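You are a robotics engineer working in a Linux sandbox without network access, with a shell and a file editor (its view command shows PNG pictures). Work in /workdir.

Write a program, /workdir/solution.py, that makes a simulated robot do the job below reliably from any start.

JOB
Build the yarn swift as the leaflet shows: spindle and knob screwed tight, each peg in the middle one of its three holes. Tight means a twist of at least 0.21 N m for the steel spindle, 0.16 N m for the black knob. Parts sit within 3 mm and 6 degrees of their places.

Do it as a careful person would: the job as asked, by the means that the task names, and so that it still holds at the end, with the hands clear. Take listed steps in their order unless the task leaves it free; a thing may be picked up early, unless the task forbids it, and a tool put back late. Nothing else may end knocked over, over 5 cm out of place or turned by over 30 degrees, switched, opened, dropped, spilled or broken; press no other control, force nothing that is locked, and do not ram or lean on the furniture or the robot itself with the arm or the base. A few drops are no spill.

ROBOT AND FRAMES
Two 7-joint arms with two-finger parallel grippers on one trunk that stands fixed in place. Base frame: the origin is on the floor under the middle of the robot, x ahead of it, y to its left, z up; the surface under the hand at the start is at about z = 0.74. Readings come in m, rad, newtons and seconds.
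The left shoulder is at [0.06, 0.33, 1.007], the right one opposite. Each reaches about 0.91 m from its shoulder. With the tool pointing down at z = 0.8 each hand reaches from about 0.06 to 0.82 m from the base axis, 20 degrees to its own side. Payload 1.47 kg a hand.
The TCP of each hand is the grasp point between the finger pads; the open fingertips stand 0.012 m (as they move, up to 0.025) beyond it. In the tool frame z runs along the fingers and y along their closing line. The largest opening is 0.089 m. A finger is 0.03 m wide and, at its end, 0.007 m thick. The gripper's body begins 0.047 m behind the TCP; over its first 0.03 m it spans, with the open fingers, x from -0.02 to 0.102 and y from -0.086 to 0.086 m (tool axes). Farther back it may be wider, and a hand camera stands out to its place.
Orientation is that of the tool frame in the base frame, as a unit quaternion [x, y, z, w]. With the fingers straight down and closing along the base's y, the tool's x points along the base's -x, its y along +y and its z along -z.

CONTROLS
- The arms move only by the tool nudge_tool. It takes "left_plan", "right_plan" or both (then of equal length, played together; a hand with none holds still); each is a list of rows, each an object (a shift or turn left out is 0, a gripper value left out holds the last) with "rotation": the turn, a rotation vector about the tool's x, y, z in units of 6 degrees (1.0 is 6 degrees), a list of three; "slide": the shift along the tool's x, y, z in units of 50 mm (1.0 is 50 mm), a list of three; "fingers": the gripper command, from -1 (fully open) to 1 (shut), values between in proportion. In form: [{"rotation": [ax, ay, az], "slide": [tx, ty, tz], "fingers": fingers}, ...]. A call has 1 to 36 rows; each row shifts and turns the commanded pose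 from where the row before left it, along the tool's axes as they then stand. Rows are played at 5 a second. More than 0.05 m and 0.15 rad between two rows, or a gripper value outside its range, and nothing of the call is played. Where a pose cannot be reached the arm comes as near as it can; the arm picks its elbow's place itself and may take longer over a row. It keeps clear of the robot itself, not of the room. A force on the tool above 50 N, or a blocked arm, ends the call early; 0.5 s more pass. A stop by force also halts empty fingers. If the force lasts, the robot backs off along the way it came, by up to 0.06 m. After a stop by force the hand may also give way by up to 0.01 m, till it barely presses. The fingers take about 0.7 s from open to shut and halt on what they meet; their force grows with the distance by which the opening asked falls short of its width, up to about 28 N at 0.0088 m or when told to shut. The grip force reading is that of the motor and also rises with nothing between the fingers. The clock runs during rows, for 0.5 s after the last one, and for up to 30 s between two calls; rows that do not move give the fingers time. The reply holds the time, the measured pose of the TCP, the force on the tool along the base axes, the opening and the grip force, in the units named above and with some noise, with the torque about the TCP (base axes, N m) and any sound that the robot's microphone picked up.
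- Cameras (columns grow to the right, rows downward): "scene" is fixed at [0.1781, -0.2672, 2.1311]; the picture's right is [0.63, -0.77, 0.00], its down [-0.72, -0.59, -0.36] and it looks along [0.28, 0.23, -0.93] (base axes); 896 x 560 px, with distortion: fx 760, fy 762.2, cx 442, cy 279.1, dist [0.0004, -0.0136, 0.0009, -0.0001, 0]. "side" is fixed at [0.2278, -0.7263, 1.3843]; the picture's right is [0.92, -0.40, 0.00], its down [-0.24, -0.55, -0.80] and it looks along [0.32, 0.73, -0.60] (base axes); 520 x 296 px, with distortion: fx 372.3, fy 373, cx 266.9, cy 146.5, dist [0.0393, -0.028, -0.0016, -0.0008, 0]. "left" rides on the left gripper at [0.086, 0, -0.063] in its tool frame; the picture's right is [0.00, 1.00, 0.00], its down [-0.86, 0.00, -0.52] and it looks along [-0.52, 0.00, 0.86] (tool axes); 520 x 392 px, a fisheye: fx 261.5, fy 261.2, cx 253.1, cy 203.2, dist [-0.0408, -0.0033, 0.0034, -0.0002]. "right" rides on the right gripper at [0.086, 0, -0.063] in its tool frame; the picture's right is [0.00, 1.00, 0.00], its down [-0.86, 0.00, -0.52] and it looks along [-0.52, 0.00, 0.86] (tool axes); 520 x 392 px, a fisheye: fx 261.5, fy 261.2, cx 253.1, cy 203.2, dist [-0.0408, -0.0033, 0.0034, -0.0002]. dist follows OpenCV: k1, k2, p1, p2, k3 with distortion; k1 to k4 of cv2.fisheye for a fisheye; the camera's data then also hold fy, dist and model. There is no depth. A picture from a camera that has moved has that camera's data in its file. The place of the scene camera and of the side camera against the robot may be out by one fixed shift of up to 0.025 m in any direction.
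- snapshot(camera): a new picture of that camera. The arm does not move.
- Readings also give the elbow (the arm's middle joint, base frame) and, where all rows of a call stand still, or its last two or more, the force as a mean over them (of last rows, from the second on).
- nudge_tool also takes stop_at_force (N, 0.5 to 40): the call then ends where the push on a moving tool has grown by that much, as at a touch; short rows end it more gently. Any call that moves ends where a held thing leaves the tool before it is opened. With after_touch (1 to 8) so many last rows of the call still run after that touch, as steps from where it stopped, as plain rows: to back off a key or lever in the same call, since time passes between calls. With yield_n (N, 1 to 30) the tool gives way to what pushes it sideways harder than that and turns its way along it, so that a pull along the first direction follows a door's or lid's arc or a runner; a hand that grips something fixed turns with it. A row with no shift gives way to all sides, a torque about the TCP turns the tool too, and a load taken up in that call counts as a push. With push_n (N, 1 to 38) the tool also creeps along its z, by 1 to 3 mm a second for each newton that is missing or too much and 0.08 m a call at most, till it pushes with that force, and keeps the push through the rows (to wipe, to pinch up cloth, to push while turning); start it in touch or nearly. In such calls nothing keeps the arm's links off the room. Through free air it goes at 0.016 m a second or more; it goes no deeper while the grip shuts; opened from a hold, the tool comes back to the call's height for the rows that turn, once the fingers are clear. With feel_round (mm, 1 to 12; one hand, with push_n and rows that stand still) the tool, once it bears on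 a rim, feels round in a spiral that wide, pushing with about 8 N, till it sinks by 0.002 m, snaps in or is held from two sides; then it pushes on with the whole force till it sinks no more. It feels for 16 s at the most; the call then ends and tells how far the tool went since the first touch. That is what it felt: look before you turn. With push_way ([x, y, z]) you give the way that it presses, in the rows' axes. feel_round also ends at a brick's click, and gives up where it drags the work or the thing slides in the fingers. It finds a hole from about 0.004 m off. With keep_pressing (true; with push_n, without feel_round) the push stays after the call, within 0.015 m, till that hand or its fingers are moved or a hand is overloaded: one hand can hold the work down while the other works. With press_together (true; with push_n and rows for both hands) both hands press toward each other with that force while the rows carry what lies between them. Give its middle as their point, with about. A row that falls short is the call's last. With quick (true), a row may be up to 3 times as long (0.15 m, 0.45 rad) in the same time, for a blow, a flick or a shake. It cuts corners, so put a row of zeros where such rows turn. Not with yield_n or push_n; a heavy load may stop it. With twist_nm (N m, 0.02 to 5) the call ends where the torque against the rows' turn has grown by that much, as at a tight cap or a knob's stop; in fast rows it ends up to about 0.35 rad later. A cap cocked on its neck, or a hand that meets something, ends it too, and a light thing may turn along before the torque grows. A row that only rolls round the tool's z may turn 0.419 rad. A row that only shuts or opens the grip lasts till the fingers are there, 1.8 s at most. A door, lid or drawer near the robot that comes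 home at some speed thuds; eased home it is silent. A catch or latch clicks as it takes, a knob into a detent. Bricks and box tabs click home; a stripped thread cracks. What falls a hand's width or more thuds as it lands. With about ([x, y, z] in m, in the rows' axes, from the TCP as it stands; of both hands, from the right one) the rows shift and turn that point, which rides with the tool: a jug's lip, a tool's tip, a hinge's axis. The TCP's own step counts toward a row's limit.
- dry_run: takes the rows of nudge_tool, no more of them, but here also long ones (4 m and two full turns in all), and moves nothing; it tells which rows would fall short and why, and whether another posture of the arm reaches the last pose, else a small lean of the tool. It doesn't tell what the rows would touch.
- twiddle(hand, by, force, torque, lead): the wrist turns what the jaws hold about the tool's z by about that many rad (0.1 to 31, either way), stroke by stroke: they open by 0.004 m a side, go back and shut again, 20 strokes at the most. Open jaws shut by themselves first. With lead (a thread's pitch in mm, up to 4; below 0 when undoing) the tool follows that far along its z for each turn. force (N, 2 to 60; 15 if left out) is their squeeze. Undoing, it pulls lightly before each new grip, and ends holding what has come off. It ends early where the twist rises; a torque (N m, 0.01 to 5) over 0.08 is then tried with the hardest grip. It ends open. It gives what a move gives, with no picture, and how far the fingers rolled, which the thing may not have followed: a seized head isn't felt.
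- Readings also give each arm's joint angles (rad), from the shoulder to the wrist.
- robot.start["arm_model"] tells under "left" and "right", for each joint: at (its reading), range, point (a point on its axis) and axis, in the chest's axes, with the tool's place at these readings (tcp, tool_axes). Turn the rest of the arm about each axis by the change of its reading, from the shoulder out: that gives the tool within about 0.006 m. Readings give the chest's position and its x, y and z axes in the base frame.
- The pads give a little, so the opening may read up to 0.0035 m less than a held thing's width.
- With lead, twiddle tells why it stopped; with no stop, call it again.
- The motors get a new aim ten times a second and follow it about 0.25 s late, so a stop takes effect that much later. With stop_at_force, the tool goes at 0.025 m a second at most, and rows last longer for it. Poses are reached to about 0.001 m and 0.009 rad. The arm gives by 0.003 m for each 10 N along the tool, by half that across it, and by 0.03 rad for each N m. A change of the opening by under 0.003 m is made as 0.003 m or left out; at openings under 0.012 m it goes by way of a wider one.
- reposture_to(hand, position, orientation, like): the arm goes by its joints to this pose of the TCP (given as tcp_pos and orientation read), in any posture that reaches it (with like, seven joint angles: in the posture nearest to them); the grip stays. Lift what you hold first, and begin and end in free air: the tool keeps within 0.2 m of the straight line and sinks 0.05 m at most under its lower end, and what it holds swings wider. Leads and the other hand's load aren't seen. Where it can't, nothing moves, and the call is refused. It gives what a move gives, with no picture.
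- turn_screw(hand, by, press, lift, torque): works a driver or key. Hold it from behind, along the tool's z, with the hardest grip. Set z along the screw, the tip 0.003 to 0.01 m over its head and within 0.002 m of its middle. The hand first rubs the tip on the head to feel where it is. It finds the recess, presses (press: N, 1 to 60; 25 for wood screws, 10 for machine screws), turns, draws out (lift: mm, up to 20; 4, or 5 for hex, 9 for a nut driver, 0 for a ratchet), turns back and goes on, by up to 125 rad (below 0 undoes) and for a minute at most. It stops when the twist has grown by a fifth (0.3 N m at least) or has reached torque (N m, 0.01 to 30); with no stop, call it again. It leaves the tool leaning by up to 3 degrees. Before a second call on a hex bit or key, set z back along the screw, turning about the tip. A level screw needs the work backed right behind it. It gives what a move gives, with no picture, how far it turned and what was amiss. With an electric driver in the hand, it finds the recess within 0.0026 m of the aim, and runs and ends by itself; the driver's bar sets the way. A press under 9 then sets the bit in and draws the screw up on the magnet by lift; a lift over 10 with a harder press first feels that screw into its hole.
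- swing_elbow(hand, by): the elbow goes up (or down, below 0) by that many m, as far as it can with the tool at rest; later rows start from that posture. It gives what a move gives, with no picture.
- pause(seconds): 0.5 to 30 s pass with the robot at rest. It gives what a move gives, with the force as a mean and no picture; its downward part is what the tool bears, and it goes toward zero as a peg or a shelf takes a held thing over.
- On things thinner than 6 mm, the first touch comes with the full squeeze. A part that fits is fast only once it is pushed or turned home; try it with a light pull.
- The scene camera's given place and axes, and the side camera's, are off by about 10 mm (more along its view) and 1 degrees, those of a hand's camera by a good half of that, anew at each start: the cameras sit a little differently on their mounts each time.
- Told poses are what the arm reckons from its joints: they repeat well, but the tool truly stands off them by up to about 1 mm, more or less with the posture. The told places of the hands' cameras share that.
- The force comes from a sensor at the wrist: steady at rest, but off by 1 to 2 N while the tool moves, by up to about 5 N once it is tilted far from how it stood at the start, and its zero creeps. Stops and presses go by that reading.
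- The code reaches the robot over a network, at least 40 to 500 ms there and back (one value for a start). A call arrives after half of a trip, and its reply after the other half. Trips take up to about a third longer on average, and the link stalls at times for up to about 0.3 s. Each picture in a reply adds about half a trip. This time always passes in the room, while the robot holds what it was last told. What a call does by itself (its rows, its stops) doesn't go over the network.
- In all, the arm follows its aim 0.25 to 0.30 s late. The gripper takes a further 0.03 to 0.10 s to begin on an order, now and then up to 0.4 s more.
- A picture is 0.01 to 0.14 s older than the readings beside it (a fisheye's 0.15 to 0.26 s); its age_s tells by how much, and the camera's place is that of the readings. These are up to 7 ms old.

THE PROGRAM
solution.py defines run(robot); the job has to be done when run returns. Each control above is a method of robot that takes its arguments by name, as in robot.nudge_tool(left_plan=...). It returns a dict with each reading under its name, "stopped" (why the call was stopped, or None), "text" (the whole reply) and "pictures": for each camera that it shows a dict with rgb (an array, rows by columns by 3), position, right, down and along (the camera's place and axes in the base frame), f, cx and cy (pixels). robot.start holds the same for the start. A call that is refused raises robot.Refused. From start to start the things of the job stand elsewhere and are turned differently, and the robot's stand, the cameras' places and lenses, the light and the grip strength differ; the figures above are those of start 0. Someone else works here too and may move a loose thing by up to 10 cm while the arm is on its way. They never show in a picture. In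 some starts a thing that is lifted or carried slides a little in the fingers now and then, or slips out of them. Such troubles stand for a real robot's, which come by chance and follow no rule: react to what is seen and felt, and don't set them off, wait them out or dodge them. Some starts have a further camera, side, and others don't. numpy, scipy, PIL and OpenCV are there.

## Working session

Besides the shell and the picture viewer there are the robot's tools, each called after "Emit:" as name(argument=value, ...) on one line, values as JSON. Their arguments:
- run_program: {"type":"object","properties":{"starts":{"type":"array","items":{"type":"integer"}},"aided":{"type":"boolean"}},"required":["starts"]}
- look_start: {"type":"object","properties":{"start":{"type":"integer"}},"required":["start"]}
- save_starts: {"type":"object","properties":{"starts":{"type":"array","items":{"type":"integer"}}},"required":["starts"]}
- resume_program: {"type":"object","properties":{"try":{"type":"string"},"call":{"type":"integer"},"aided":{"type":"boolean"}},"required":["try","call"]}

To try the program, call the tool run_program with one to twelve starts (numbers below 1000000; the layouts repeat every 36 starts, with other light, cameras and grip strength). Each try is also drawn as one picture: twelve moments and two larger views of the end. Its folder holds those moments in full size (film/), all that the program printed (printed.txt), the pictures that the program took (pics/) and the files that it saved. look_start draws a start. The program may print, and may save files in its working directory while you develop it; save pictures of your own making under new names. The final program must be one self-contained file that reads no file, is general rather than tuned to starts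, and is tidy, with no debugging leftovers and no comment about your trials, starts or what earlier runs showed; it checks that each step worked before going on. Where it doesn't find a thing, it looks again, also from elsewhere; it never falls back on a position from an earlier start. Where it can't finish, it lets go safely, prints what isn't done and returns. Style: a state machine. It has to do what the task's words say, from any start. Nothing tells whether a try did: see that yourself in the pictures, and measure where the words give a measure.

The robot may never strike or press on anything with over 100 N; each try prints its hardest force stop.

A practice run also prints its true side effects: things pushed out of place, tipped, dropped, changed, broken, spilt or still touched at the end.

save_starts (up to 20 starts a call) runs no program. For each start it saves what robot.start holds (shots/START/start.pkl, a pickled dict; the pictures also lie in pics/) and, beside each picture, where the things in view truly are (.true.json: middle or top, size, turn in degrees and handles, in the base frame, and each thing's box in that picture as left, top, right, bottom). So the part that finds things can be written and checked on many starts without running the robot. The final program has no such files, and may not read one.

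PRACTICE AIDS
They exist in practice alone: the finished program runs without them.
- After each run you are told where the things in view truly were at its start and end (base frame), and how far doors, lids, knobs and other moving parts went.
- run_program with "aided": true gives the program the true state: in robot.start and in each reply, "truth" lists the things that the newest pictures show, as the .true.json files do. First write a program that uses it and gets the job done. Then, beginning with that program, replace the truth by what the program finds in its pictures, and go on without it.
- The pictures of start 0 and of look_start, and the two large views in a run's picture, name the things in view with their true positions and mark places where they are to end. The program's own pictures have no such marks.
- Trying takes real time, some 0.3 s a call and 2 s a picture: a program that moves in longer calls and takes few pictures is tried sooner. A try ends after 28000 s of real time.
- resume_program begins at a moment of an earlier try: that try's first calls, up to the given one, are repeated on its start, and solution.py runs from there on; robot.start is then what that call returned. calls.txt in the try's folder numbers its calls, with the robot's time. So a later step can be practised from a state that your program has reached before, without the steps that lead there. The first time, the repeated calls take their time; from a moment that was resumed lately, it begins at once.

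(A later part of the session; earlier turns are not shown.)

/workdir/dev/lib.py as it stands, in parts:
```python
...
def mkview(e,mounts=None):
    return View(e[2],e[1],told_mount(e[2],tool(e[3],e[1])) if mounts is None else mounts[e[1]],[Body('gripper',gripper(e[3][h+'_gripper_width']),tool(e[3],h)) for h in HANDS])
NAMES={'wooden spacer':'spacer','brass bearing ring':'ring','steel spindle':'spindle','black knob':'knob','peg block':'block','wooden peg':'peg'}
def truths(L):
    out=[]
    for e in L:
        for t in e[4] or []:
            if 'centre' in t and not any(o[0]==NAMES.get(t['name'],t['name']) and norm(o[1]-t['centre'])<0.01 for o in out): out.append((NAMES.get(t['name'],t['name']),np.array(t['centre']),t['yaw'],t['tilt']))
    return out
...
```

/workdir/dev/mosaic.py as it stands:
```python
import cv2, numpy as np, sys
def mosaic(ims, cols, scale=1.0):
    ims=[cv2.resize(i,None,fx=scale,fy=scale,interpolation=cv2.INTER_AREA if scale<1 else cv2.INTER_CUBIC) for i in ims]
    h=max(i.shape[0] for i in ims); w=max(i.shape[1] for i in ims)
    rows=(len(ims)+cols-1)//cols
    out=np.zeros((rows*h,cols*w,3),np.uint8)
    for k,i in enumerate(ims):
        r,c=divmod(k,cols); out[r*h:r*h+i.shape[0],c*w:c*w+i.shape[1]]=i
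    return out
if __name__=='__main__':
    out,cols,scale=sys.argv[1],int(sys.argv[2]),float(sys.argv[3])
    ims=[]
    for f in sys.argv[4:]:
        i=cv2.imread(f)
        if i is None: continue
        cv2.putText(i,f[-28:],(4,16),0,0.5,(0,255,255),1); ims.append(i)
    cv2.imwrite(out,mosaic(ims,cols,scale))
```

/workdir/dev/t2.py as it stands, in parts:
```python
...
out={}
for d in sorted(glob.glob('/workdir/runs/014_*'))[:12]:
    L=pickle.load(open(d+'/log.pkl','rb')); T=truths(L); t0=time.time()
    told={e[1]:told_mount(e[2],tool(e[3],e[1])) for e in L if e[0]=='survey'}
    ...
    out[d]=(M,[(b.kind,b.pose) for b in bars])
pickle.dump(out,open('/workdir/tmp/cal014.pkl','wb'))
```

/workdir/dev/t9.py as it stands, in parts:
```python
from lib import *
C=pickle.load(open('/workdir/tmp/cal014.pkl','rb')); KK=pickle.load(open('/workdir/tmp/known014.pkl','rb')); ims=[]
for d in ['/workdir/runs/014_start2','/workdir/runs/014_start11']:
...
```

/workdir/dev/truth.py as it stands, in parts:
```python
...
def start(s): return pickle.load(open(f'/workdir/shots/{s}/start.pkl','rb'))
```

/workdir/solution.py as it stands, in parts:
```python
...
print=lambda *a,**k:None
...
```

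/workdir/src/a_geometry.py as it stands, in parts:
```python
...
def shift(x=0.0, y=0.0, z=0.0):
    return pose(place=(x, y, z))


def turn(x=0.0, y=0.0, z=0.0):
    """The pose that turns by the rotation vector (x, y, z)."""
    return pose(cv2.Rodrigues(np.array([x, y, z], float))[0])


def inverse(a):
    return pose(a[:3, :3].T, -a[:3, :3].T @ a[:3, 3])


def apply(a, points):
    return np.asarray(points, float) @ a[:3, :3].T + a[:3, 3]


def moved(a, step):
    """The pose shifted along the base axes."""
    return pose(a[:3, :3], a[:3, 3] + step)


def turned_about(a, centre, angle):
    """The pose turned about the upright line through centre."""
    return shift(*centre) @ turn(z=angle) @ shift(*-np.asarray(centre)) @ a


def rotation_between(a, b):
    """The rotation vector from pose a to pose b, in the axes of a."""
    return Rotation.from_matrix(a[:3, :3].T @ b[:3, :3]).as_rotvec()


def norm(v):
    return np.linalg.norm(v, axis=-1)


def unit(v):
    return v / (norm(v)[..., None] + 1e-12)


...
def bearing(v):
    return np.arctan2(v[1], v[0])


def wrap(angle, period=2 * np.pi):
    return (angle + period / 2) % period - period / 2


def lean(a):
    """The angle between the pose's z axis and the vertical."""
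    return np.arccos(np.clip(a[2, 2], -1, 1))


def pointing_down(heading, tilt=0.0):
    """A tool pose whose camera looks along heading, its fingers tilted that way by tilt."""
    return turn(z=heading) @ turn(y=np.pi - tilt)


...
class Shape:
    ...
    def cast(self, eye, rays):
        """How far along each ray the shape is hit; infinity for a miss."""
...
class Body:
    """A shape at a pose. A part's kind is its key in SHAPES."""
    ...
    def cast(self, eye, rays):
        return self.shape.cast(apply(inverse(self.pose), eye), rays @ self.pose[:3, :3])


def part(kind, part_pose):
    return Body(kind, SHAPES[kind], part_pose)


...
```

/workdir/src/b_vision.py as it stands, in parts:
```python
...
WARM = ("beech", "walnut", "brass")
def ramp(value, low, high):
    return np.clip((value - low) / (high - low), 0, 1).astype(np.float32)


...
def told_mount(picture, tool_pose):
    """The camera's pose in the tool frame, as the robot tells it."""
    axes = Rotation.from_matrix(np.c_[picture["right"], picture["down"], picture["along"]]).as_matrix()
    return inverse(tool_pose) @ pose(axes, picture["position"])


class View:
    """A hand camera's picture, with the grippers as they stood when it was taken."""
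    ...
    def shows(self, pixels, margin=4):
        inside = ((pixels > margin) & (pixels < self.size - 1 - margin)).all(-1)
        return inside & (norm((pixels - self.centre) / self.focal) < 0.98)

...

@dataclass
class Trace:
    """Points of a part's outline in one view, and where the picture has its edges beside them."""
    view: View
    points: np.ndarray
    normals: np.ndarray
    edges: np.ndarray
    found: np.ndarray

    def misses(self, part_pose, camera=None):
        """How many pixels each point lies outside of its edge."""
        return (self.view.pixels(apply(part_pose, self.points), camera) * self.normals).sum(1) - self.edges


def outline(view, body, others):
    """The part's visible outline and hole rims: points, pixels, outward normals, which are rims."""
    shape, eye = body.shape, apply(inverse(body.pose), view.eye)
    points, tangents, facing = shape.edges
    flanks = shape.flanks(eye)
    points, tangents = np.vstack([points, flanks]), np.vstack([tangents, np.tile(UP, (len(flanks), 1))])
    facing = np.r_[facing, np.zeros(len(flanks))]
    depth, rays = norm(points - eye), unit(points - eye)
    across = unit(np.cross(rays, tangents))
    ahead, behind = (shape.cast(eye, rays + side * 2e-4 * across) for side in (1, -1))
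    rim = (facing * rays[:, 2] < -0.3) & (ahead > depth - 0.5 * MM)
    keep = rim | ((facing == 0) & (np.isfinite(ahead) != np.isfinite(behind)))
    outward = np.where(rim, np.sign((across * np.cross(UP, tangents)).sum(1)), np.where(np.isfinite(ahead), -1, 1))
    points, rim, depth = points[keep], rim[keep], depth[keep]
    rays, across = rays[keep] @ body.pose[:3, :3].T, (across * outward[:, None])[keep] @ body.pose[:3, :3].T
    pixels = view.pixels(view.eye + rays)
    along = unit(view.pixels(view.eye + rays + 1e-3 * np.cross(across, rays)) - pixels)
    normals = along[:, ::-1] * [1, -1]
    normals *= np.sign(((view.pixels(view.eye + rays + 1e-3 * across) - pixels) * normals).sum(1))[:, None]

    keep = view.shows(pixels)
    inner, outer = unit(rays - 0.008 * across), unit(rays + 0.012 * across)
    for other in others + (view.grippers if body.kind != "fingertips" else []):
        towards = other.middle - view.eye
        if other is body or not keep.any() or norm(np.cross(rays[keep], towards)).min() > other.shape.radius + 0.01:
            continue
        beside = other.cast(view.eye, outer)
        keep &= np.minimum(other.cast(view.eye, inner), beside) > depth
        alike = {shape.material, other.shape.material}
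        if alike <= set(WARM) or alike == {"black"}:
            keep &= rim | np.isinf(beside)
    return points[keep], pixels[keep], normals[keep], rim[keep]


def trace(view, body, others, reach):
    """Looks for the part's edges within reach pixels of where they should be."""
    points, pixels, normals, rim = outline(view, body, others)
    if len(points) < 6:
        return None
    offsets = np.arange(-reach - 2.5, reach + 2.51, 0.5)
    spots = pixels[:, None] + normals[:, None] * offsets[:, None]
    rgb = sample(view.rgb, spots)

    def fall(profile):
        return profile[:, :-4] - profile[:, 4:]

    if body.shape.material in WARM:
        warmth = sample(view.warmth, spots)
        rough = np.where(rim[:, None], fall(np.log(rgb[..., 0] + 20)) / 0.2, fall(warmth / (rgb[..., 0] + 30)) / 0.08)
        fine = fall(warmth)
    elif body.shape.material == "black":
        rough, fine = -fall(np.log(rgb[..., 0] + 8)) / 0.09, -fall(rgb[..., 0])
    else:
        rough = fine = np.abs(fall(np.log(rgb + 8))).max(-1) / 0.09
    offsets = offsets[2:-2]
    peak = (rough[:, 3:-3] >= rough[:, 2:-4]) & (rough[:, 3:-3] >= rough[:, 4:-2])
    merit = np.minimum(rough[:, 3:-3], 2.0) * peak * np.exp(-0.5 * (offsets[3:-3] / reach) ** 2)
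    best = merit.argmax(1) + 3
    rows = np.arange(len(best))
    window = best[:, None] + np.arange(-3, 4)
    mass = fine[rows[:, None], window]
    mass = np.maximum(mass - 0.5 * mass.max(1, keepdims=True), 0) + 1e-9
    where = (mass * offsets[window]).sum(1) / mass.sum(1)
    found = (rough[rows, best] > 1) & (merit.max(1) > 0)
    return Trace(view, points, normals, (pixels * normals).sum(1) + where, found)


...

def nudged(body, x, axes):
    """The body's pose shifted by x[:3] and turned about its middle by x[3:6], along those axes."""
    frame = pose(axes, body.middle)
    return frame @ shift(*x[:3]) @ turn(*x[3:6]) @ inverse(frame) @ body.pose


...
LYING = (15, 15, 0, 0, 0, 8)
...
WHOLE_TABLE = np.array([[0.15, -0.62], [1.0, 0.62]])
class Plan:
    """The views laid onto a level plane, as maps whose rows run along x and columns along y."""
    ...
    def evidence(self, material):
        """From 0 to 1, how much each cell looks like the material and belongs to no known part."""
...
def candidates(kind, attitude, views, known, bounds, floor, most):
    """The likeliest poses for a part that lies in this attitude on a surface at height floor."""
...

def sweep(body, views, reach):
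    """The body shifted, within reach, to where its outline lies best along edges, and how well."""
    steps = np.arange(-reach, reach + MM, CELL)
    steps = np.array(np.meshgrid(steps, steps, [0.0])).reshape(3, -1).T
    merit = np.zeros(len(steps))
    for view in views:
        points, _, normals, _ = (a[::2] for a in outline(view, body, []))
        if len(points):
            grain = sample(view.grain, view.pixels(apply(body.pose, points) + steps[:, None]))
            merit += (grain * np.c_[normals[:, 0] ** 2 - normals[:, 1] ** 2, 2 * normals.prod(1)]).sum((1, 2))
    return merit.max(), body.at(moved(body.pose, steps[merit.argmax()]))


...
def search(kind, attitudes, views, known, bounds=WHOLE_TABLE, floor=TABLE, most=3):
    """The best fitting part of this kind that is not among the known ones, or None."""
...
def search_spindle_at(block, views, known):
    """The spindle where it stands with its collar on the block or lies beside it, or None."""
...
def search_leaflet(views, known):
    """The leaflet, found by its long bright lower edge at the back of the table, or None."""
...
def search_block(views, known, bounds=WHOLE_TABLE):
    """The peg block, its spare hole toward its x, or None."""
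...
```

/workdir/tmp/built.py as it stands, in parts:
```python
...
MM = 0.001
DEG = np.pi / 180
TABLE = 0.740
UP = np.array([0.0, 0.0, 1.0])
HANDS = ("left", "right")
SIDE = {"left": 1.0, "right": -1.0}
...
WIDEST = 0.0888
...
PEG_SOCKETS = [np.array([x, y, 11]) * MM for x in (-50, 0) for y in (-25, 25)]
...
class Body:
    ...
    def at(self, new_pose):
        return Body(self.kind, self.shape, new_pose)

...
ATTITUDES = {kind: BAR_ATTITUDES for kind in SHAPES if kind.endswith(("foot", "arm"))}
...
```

```bash
cd /workdir; python - <<'EOF'
s=open('src/b_vision.py').read()
# traces carry the outward direction in the part's frame
s=s.replace('''    points: np.ndarray
    normals: np.ndarray
''','''    points: np.ndarray
    outward: np.ndarray
    normals: np.ndarray
''')
a=s.index('def outline(view, body, others):'); b=s.index('    offsets = np.arange(-reach')
s=s[:a]+'''def outline(view, body, others):
    """The part's visible outline and hole rims.

    Gives the points and their outward directions in the part's frame, the same in the picture,
    and which of them are on rims.
    """
    shape, eye = body.shape, apply(inverse(body.pose), view.eye)
    points, tangents, facing = shape.edges
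    flanks = shape.flanks(eye)
    points, tangents = np.vstack([points, flanks]), np.vstack([tangents, np.tile(UP, (len(flanks), 1))])
    facing = np.r_[facing, np.zeros(len(flanks))]
    depth, rays = norm(points - eye), unit(points - eye)
    across = unit(np.cross(rays, tangents))
    ahead, behind = (shape.cast(eye, rays + side * 2e-4 * across) for side in (1, -1))
    rim = (facing * rays[:, 2] < -0.3) & (ahead > depth - 0.5 * MM)
    keep = rim | ((facing == 0) & (np.isfinite(ahead) != np.isfinite(behind)))
    sign = np.where(rim, np.sign((across * np.cross(UP, tangents)).sum(1)), np.where(np.isfinite(ahead), -1, 1))
    points, rim, depth, outward = points[keep], rim[keep], depth[keep], (across * sign[:, None])[keep]
    rays, across = rays[keep] @ body.pose[:3, :3].T, outward @ body.pose[:3, :3].T
    pixels = view.pixels(view.eye + rays)
    along = unit(view.pixels(view.eye + rays + 1e-3 * np.cross(across, rays)) - pixels)
    normals = along[:, ::-1] * [1, -1]
    normals *= np.sign(((view.pixels(view.eye + rays + 1e-3 * across) - pixels) * normals).sum(1))[:, None]

    keep = view.shows(pixels)
    inner, outer = unit(rays - 0.008 * across), unit(rays + 0.012 * across)
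    for other in others + (view.grippers if body.kind != "fingertips" else []):
        towards = other.middle - view.eye
        if other is body or not keep.any() or norm(np.cross(rays[keep], towards)).min() > other.shape.radius + 0.01:
            continue
        beside = other.cast(view.eye, outer)
        keep &= np.minimum(other.cast(view.eye, inner), beside) > depth
        alike = {shape.material, other.shape.material}
        if alike <= set(WARM) or alike == {"black"}:
            keep &= rim | np.isinf(beside)
    return points[keep], outward[keep], pixels[keep], normals[keep], rim[keep]


def trace(view, body, others, reach):
    """Looks for the part's edges within reach pixels of where they should be."""
    points, outward, pixels, normals, rim = outline(view, body, others)
    if len(points) < 6:
        return None
'''+s[b:]
s=s.replace('return Trace(view, points, normals,','return Trace(view, points, outward, normals,')
s=s.replace('points, _, normals, _ = (a[::2]','points, _, _, normals, _ = (a[::2]')
s=s.replace('np.abs(fall(np.log(rgb + 8))).max(-1) / 0.09','np.abs(fall(np.log(rgb + 8))).max(-1) / 0.06')
a=s.index('def nudged(body, x, axes):'); b=s.index('LYING = ')
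s=s[:a]+'''@dataclass
class Match:
    """A fitted part. share: how much of its outline the pictures bear out, in the worst direction."""
    body: Body
    share: float
    count: int
    shown: int

    def __bool__(self):
        return bool(self.share > (0.42 if self.body.shape.material in ("steel", "paper") else 0.5) and self.count >= 12)


def judge(body, views, others, riders=()):
    agree, weights = [np.zeros(0)], [np.zeros((0, 3))]
    for each, view in itertools.product([body, *riders], views):
        if t := trace(view, each, others, 3):
            agree.append(t.found * ramp(np.abs(t.misses(each.pose)), 2.2, 1.0))
            weights.append((t.outward @ each.pose[:3, :3].T @ body.pose[:3, :3]) ** 2)
    agree, weights = np.concatenate(agree), np.vstack(weights)
    shares = (agree @ weights + 4 * agree.sum() / max(len(agree), 1)) / (weights.sum(0) + 4)
    return Match(body, shares.min(), int(agree.sum()), len(agree))


def fit(body, views, others, spread, axes=None, reaches=(8, 5, 3, 3), riders=()):
    """Fits a part, and riders that are joined to it, to the views.

    spread: how far it may shift (mm) along, and turn (degrees) about, each of the axes.
    """
    spread = np.r_[np.array(spread) * [MM, MM, MM, DEG, DEG, DEG], 0.3] + 1e-7
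    frame, group = pose(axes, body.middle), [body, *riders]
    others = [other for other in others if other not in group]

    def change(y):
        return frame @ shift(*y[:3]) @ turn(*y[3:6]) @ inverse(frame)

    def errors(y):
        move = change(y)
        return np.concatenate([t.misses(move @ each.pose) + y[6] for each, t in traces])

    x = np.zeros(7)
    for reach in (*reaches, None):
        now = [each.at(change(x) @ each.pose) for each in group]
        traces = [(each, t) for each, placed in zip(group, now) for view in views
                  if reach and (t := trace(view, placed, others + now, reach))]
        if not traces:
            return judge(now[0], views, others + now, now[1:])
        x = solve(errors, [t for _, t in traces], spread, 0.25 * reach, x)


'''+s[b:]
s=s.replace('''def sweep(body, views, reach):''','''def search_clutter(views, known):
    """Points over whatever coloured thing is on the table and is none of the known ones."""
    plan = Plan(views, WHOLE_TABLE, TABLE + 0.02, known)
    cells = cv2.morphologyEx((plan.evidence("coloured") > 0.5).astype(np.uint8), cv2.MORPH_OPEN, np.ones((7, 7)))
    return plan.spots[cells > 0] + 0.04 * UP


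def sweep(body, views, reach):''')
open('src/b_vision.py','w').write(s)
EOF
cat > src/c_arms.py <<'EOF'


# ---------------------------------------------------------------------------------------------
# The arms
# ---------------------------------------------------------------------------------------------

ROW_SHIFT, ROW_TURN, ROW_ROLL = 0.05, 0.14, 0.41
STILL = {"slide": [0.0, 0.0, 0.0]}


class Mishap(Exception):
    """A step did not go as planned."""


def attitude_of(tool):
    """The tool's heading, and the rotation vector that swings it away from pointing straight down."""
    swing = unit(np.cross(-UP, tool[:3, 2])) * np.arccos(np.clip(-tool[2, 2], -1, 1))
    return bearing(-(turn(*-swing) @ tool)[:3, 0]), swing


class Arm:
    """One arm's kinematics. Its twist is the last joint's share of the tool's heading."""

    def __init__(self, start, hand):
        model = start["arm_model"][hand]
        chest = pose(np.array(start["chest axes"]).T, start["chest position"])
        self.side = SIDE[hand]
        self.zero, self.limits = np.array(model["at"]), np.array(model["range"])
        self.pivots = apply(chest, model["point"])
        self.axes = unit(np.array(model["axis"]) @ chest[:3, :3].T)
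        self.home = chest @ pose(np.array(model["tool_axes"]).T, model["tcp"])

    def azimuth(self, place):
        return bearing(place - self.pivots[0])

    def twist(self, tool):
        return wrap(attitude_of(tool)[0] - self.azimuth(tool[:3, 3]) - np.pi)

    def upright(self, place, twist=0.0):
        """The pose at this place that points straight down."""
        return moved(pointing_down(self.azimuth(place) + np.pi + twist), place)

    def strain(self, tool):
        """A cost for how awkward the pose is."""
        twist, tilt = abs(self.twist(tool)), np.pi - lean(tool)
        wrist = norm((apply(tool, [0, 0, -0.25]) - self.pivots[0])[:2])
        if twist > 155 * DEG or tilt > 95 * DEG:
            return np.inf
        return (twist / (100 * DEG)) ** 4 + (tilt / (45 * DEG)) ** 2 + 2 * wrist + 40 * max(wrist - 0.66, 0)

    def forward(self, angles):
        """The tool's pose, and each joint's pivot and axis."""
        chain, pivots, axes = np.eye(4), [], []
        for pivot, axis, angle in zip(self.pivots, self.axes, angles - self.zero):
            pivots.append(apply(chain, pivot))
            axes.append(chain[:3, :3] @ axis)
            step = turn(*axis * angle)
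            step[:3, 3] = pivot - step[:3, :3] @ pivot
            chain = chain @ step
        return chain @ self.home, np.array(pivots), np.array(axes)

    def solve(self, goal):
        """Joint angles with the elbow up that reach the pose with room to spare, or None."""
        angles = np.array([-self.side * self.azimuth(goal[:3, 3]), 0.3, 0, 1.6, 0, 1.2, self.side * self.twist(goal)])
        low, high = self.limits[:, 0] + [0.1, 0.1, 0.1, 0.4, 0.1, 0.1, 0.2], self.limits[:, 1] - 0.2
        for _ in range(30):
            tool, pivots, axes = self.forward(angles)
            error = np.r_[(goal - tool)[:3, 3], 0.3 * cv2.Rodrigues(goal[:3, :3] @ tool[:3, :3].T)[0].ravel()]
            if norm(error) < 1 * MM:
                return angles
            slopes = np.vstack([np.cross(axes, tool[:3, 3] - pivots).T, 0.3 * axes.T])
            step = slopes.T @ np.linalg.solve(slopes @ slopes.T + 4e-4 * np.eye(6), error)
            angles = np.clip(angles + step * min(1, 0.4 / np.abs(step).max()), low, high)
        return None

    def reaches(self, *poses):
        return all(np.isfinite(self.strain(tool)) and self.solve(tool) is not None for tool in poses)


def straight(start, goal, step):
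    """Poses on the straight way to the goal, a row apart."""
    way, rotation = (goal - start)[:3, 3], rotation_between(start, goal)
    count = int(max(norm(way) / step, norm(rotation) / ROW_TURN)) + 1
    return [moved(start @ turn(*rotation * k / count), way * k / count) for k in range(1, count + 1)]


def arc(start, centre, angle, step=ROW_TURN):
    """Poses that turn about the upright line through centre, a row apart."""
    count = int(abs(angle) / step) + 1
    return [turned_about(start, centre, angle * k / count) for k in range(1, count + 1)]


def fingers_row(opening):
    return {"fingers": float(np.clip(1 - 2 * opening / WIDEST, -1, 1))}


class Rig:
    """The robot's controls in terms of poses, and its latest readings."""

    def __init__(self, robot):
        self.robot, self.readings = robot, robot.start
        self.arms = {hand: Arm(robot.start, hand) for hand in HANDS}
        self.mounts = {hand: told_mount(robot.start["pictures"][hand], self.pose(hand)) for hand in HANDS}

    def pose(self, hand):
        return pose(Rotation.from_quat(self.readings[f"{hand}_orientation"]).as_matrix(), self.readings[f"{hand}_tcp_pos"])

    def opening(self, hand):
        return self.readings[f"{hand}_gripper_width"]

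    def force(self, hand):
        return np.array(self.readings[f"{hand}_contact_force"])

    def torque(self, hand, centre):
        """The torque on the tool about the upright line through centre."""
        return self.readings[f"{hand}_moment"][2] + np.cross(self.pose(hand)[:3, 3] - centre, self.force(hand))[2]

    def twist(self, hand):
        return SIDE[hand] * self.readings[f"{hand}_joint angles"][6]

    def gripper(self, hand):
        return Body("gripper", gripper(self.opening(hand)), self.pose(hand))

    def call(self, control, **arguments):
        """Runs a control. True if it stopped at the force or torque that was asked for."""
        try:
            self.readings = getattr(self.robot, control)(**arguments)
        except self.robot.Refused as refusal:
            raise Mishap(f"{control} was refused: {refusal}") from refusal
        stopped = self.readings["stopped"]
        if stopped and "asked" not in stopped:
            raise Mishap(stopped)
        return bool(stopped)

    def play(self, hand, rows, **options):
        return any(self.call("nudge_tool", **{f"{hand}_plan": rows[first:first + 36]}, **options)
                   for first in range(0, len(rows), 36))

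    def rows(self, hand, path):
        return [{"slide": ((inverse(a) @ b)[:3, 3] / ROW_SHIFT).tolist(),
                 "rotation": (rotation_between(a, b) / (6 * DEG)).tolist()}
                for a, b in zip([self.pose(hand)] + path, path)]

    def move(self, hand, goal, step=0.03, rest=0, **options):
        """Goes straight to the goal and rests there for so many rows."""
        return self.play(hand, self.rows(hand, straight(self.pose(hand), goal, step)) + [STILL] * rest, **options)

    def is_at(self, hand, goal, distance, angle):
        now = self.pose(hand)
        return norm((goal - now)[:3, 3]) < distance and norm(rotation_between(now, goal)) < angle

    def move_exactly(self, hand, goal):
        for _ in range(3):
            self.move(hand, goal, 0.02, rest=2)
            if self.is_at(hand, goal, 0.45 * MM, 0.4 * DEG):
                break

    def reposture(self, hand, goal):
        angles = self.arms[hand].solve(goal)
        if angles is None:
            raise Mishap(f"the {hand} arm cannot reach its goal")
        self.call("reposture_to", hand=hand, position=goal[:3, 3].tolist(), like=angles.tolist(),
                  orientation=Rotation.from_matrix(goal[:3, :3]).as_quat().tolist())

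    def set_fingers(self, hand, opening):
        self.play(hand, [fingers_row(opening)])

    def roll_rows(self, angle):
        count = int(abs(angle) / ROW_ROLL) + 1
        return [{"rotation": [0.0, 0.0, float(angle / count / (6 * DEG))]}] * count

    def look(self, hand):
        """A view from a hand that has come to rest."""
        picture = self.robot.snapshot(camera=hand)["pictures"][hand]
        return View(picture, hand, self.mounts[hand], [self.gripper(each) for each in HANDS])
EOF
cat > dev/t3.py <<'EOF'
from lib import *
C=pickle.load(open('/workdir/tmp/cal014.pkl','rb')); KK={}; ims=[]
for d in sorted(glob.glob('/workdir/runs/014_*'))[:12]:
    L=pickle.load(open(d+'/log.pkl','rb')); T=truths(L); t0=time.time(); M,bars=C[d]
    V=[mkview(e,M) for e in L if e[0]=='survey']; s=d[-7:]
    K=[part(k,p) for k,p in bars]
    b=search_block(V,K); K+=[b]+[part('peg',b.pose@shift(*q)) for q in PEG_SOCKETS]
    K.append(search_leaflet(V,K))
    for kind in ('spacer','ring','ring','knob'): K.append(search(kind,ATTITUDES[kind][:1],V,K,most=1))
    K.append(search_spindle_at(b,V,K))
    if None in K: print(d,'missing',K.index(None)); continue
    KK[d]=[(b.kind,b.pose) for b in K]
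    s+=' '+' '.join('%s %.2f'%(b.kind[:4],judge(b,V,K).share) for b in K if b.kind!='peg')
    s+=' | shifted arm %.2f'%fit(K[0].at(K[0].pose@shift(0.025)),V,K[1:],LYING).share
    s+=' | false sp %.2f'%max(fit(part('spindle',g),V,K,LYING).share for g in candidates('spindle',ATTITUDES['spindle'][0],V,K,WHOLE_TABLE,TABLE,5))
    e=[e for e in L if e[0]=='steel spindle'][0]; s+=' close %.2f'%fit(K[-1],[mkview(e,M)],K,LYING).share
    P=search_clutter(V,K); P=P[(P[:,0]>0.25)&(P[:,0]<0.8)&(P[:,1]>-0.35)]
    print(s,'clutter y>',P[:,1].min().round(2) if len(P) else None,'%.1f'%(time.time()-t0))
pickle.dump(KK,open('/workdir/tmp/known014.pkl','wb'))
EOF
cd dev; python t3.py
```

```text
_start0 beec 0.85 waln 0.88 beec 0.94 waln 0.78 bloc 0.98 leaf 0.66 spac 0.82 ring 0.73 ring 0.92 knob 0.99 spin 0.69 | shifted arm 0.08 | false sp 0.26 close 0.55 clutter y> 0.53 8.2
start11 beec 0.83 waln 0.88 beec 0.98 waln 0.92 bloc 0.93 leaf 0.72 spac 0.91 ring 0.95 ring 0.97 knob 0.94 spin 0.68 | shifted arm 0.06 | false sp 0.26 close 0.73 clutter y> 0.53 7.7
start12 beec 0.94 waln 0.95 beec 0.98 waln 0.91 bloc 0.96 leaf 0.70 spac 0.90 ring 0.89 ring 0.96 knob 1.00 spin 0.81 | shifted arm 0.05 | false sp 0.35 close 0.83 clutter y> 0.53 7.8
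_start2 beec 0.87 waln 0.92 beec 0.94 waln 0.96 bloc 0.88 leaf 0.69 spac 0.91 ring 0.98 ring 0.93 knob 0.98 spin 0.68 | shifted arm 0.07 | false sp 0.43 close 0.68 clutter y> 0.43 8.3
start20 beec 0.97 waln 0.99 beec 0.98 waln 0.96 bloc 0.92 leaf 0.66 spac 0.99 ring 0.97 ring 0.98 knob 1.00 spin 0.73 | shifted arm 0.07 | false sp 0.29 close 0.73 clutter y> 0.53 8.1
start22 beec 0.84 waln 0.92 beec 0.93 waln 0.88 bloc 0.87 leaf 0.63 spac 0.85 ring 0.80 ring 0.95 knob 0.96 spin 0.85 | shifted arm 0.10 | false sp 0.38 close 0.75 clutter y> None 7.8
start25 beec 0.82 waln 0.89 beec 0.97 waln 0.90 bloc 0.92 leaf 0.56 spac 0.96 ring 0.91 ring 0.86 knob 0.94 spin 0.76 | shifted arm 0.06 | false sp 0.22 close 0.68 clutter y> 0.48 7.9
start31 beec 0.98 waln 0.95 beec 0.97 waln 0.92 bloc 0.97 leaf 0.75 spac 0.97 ring 0.90 ring 0.91 knob 1.00 spin 0.73 | shifted arm 0.08 | false sp 0.24 close 0.74 clutter y> 0.48 7.8
start33 beec 0.96 waln 0.85 beec 0.97 waln 0.84 bloc 0.98 leaf 0.72 spac 0.91 ring 0.92 ring 0.90 knob 0.95 spin 0.83 | shifted arm 0.07 | false sp 0.24 close 0.80 clutter y> 0.53 7.3
start34 beec 0.93 waln 0.97 beec 1.00 waln 0.93 bloc 0.99 leaf 0.76 spac 0.98 ring 0.96 ring 0.83 knob 0.95 spin 0.70 | shifted arm 0.14 | false sp 0.35 close 0.58 clutter y> 0.58 7.1
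_start7 beec 0.80 waln 0.88 beec 0.96 waln 0.95 bloc 0.94 leaf 0.80 spac 0.88 ring 0.98 ring 0.95 knob 0.94 spin 0.83 | shifted arm 0.07 | false sp 0.29 close 0.82 clutter y> 0.58 7.4
_start8 beec 0.97 waln 0.95 beec 0.96 waln 0.96 bloc 0.97 leaf 0.66 spac 0.96 ring 0.96 ring 0.96 knob 1.00 spin 0.75 | shifted arm 0.10 | false sp 0.21 close 0.74 clutter y> 0.53 7.8
```

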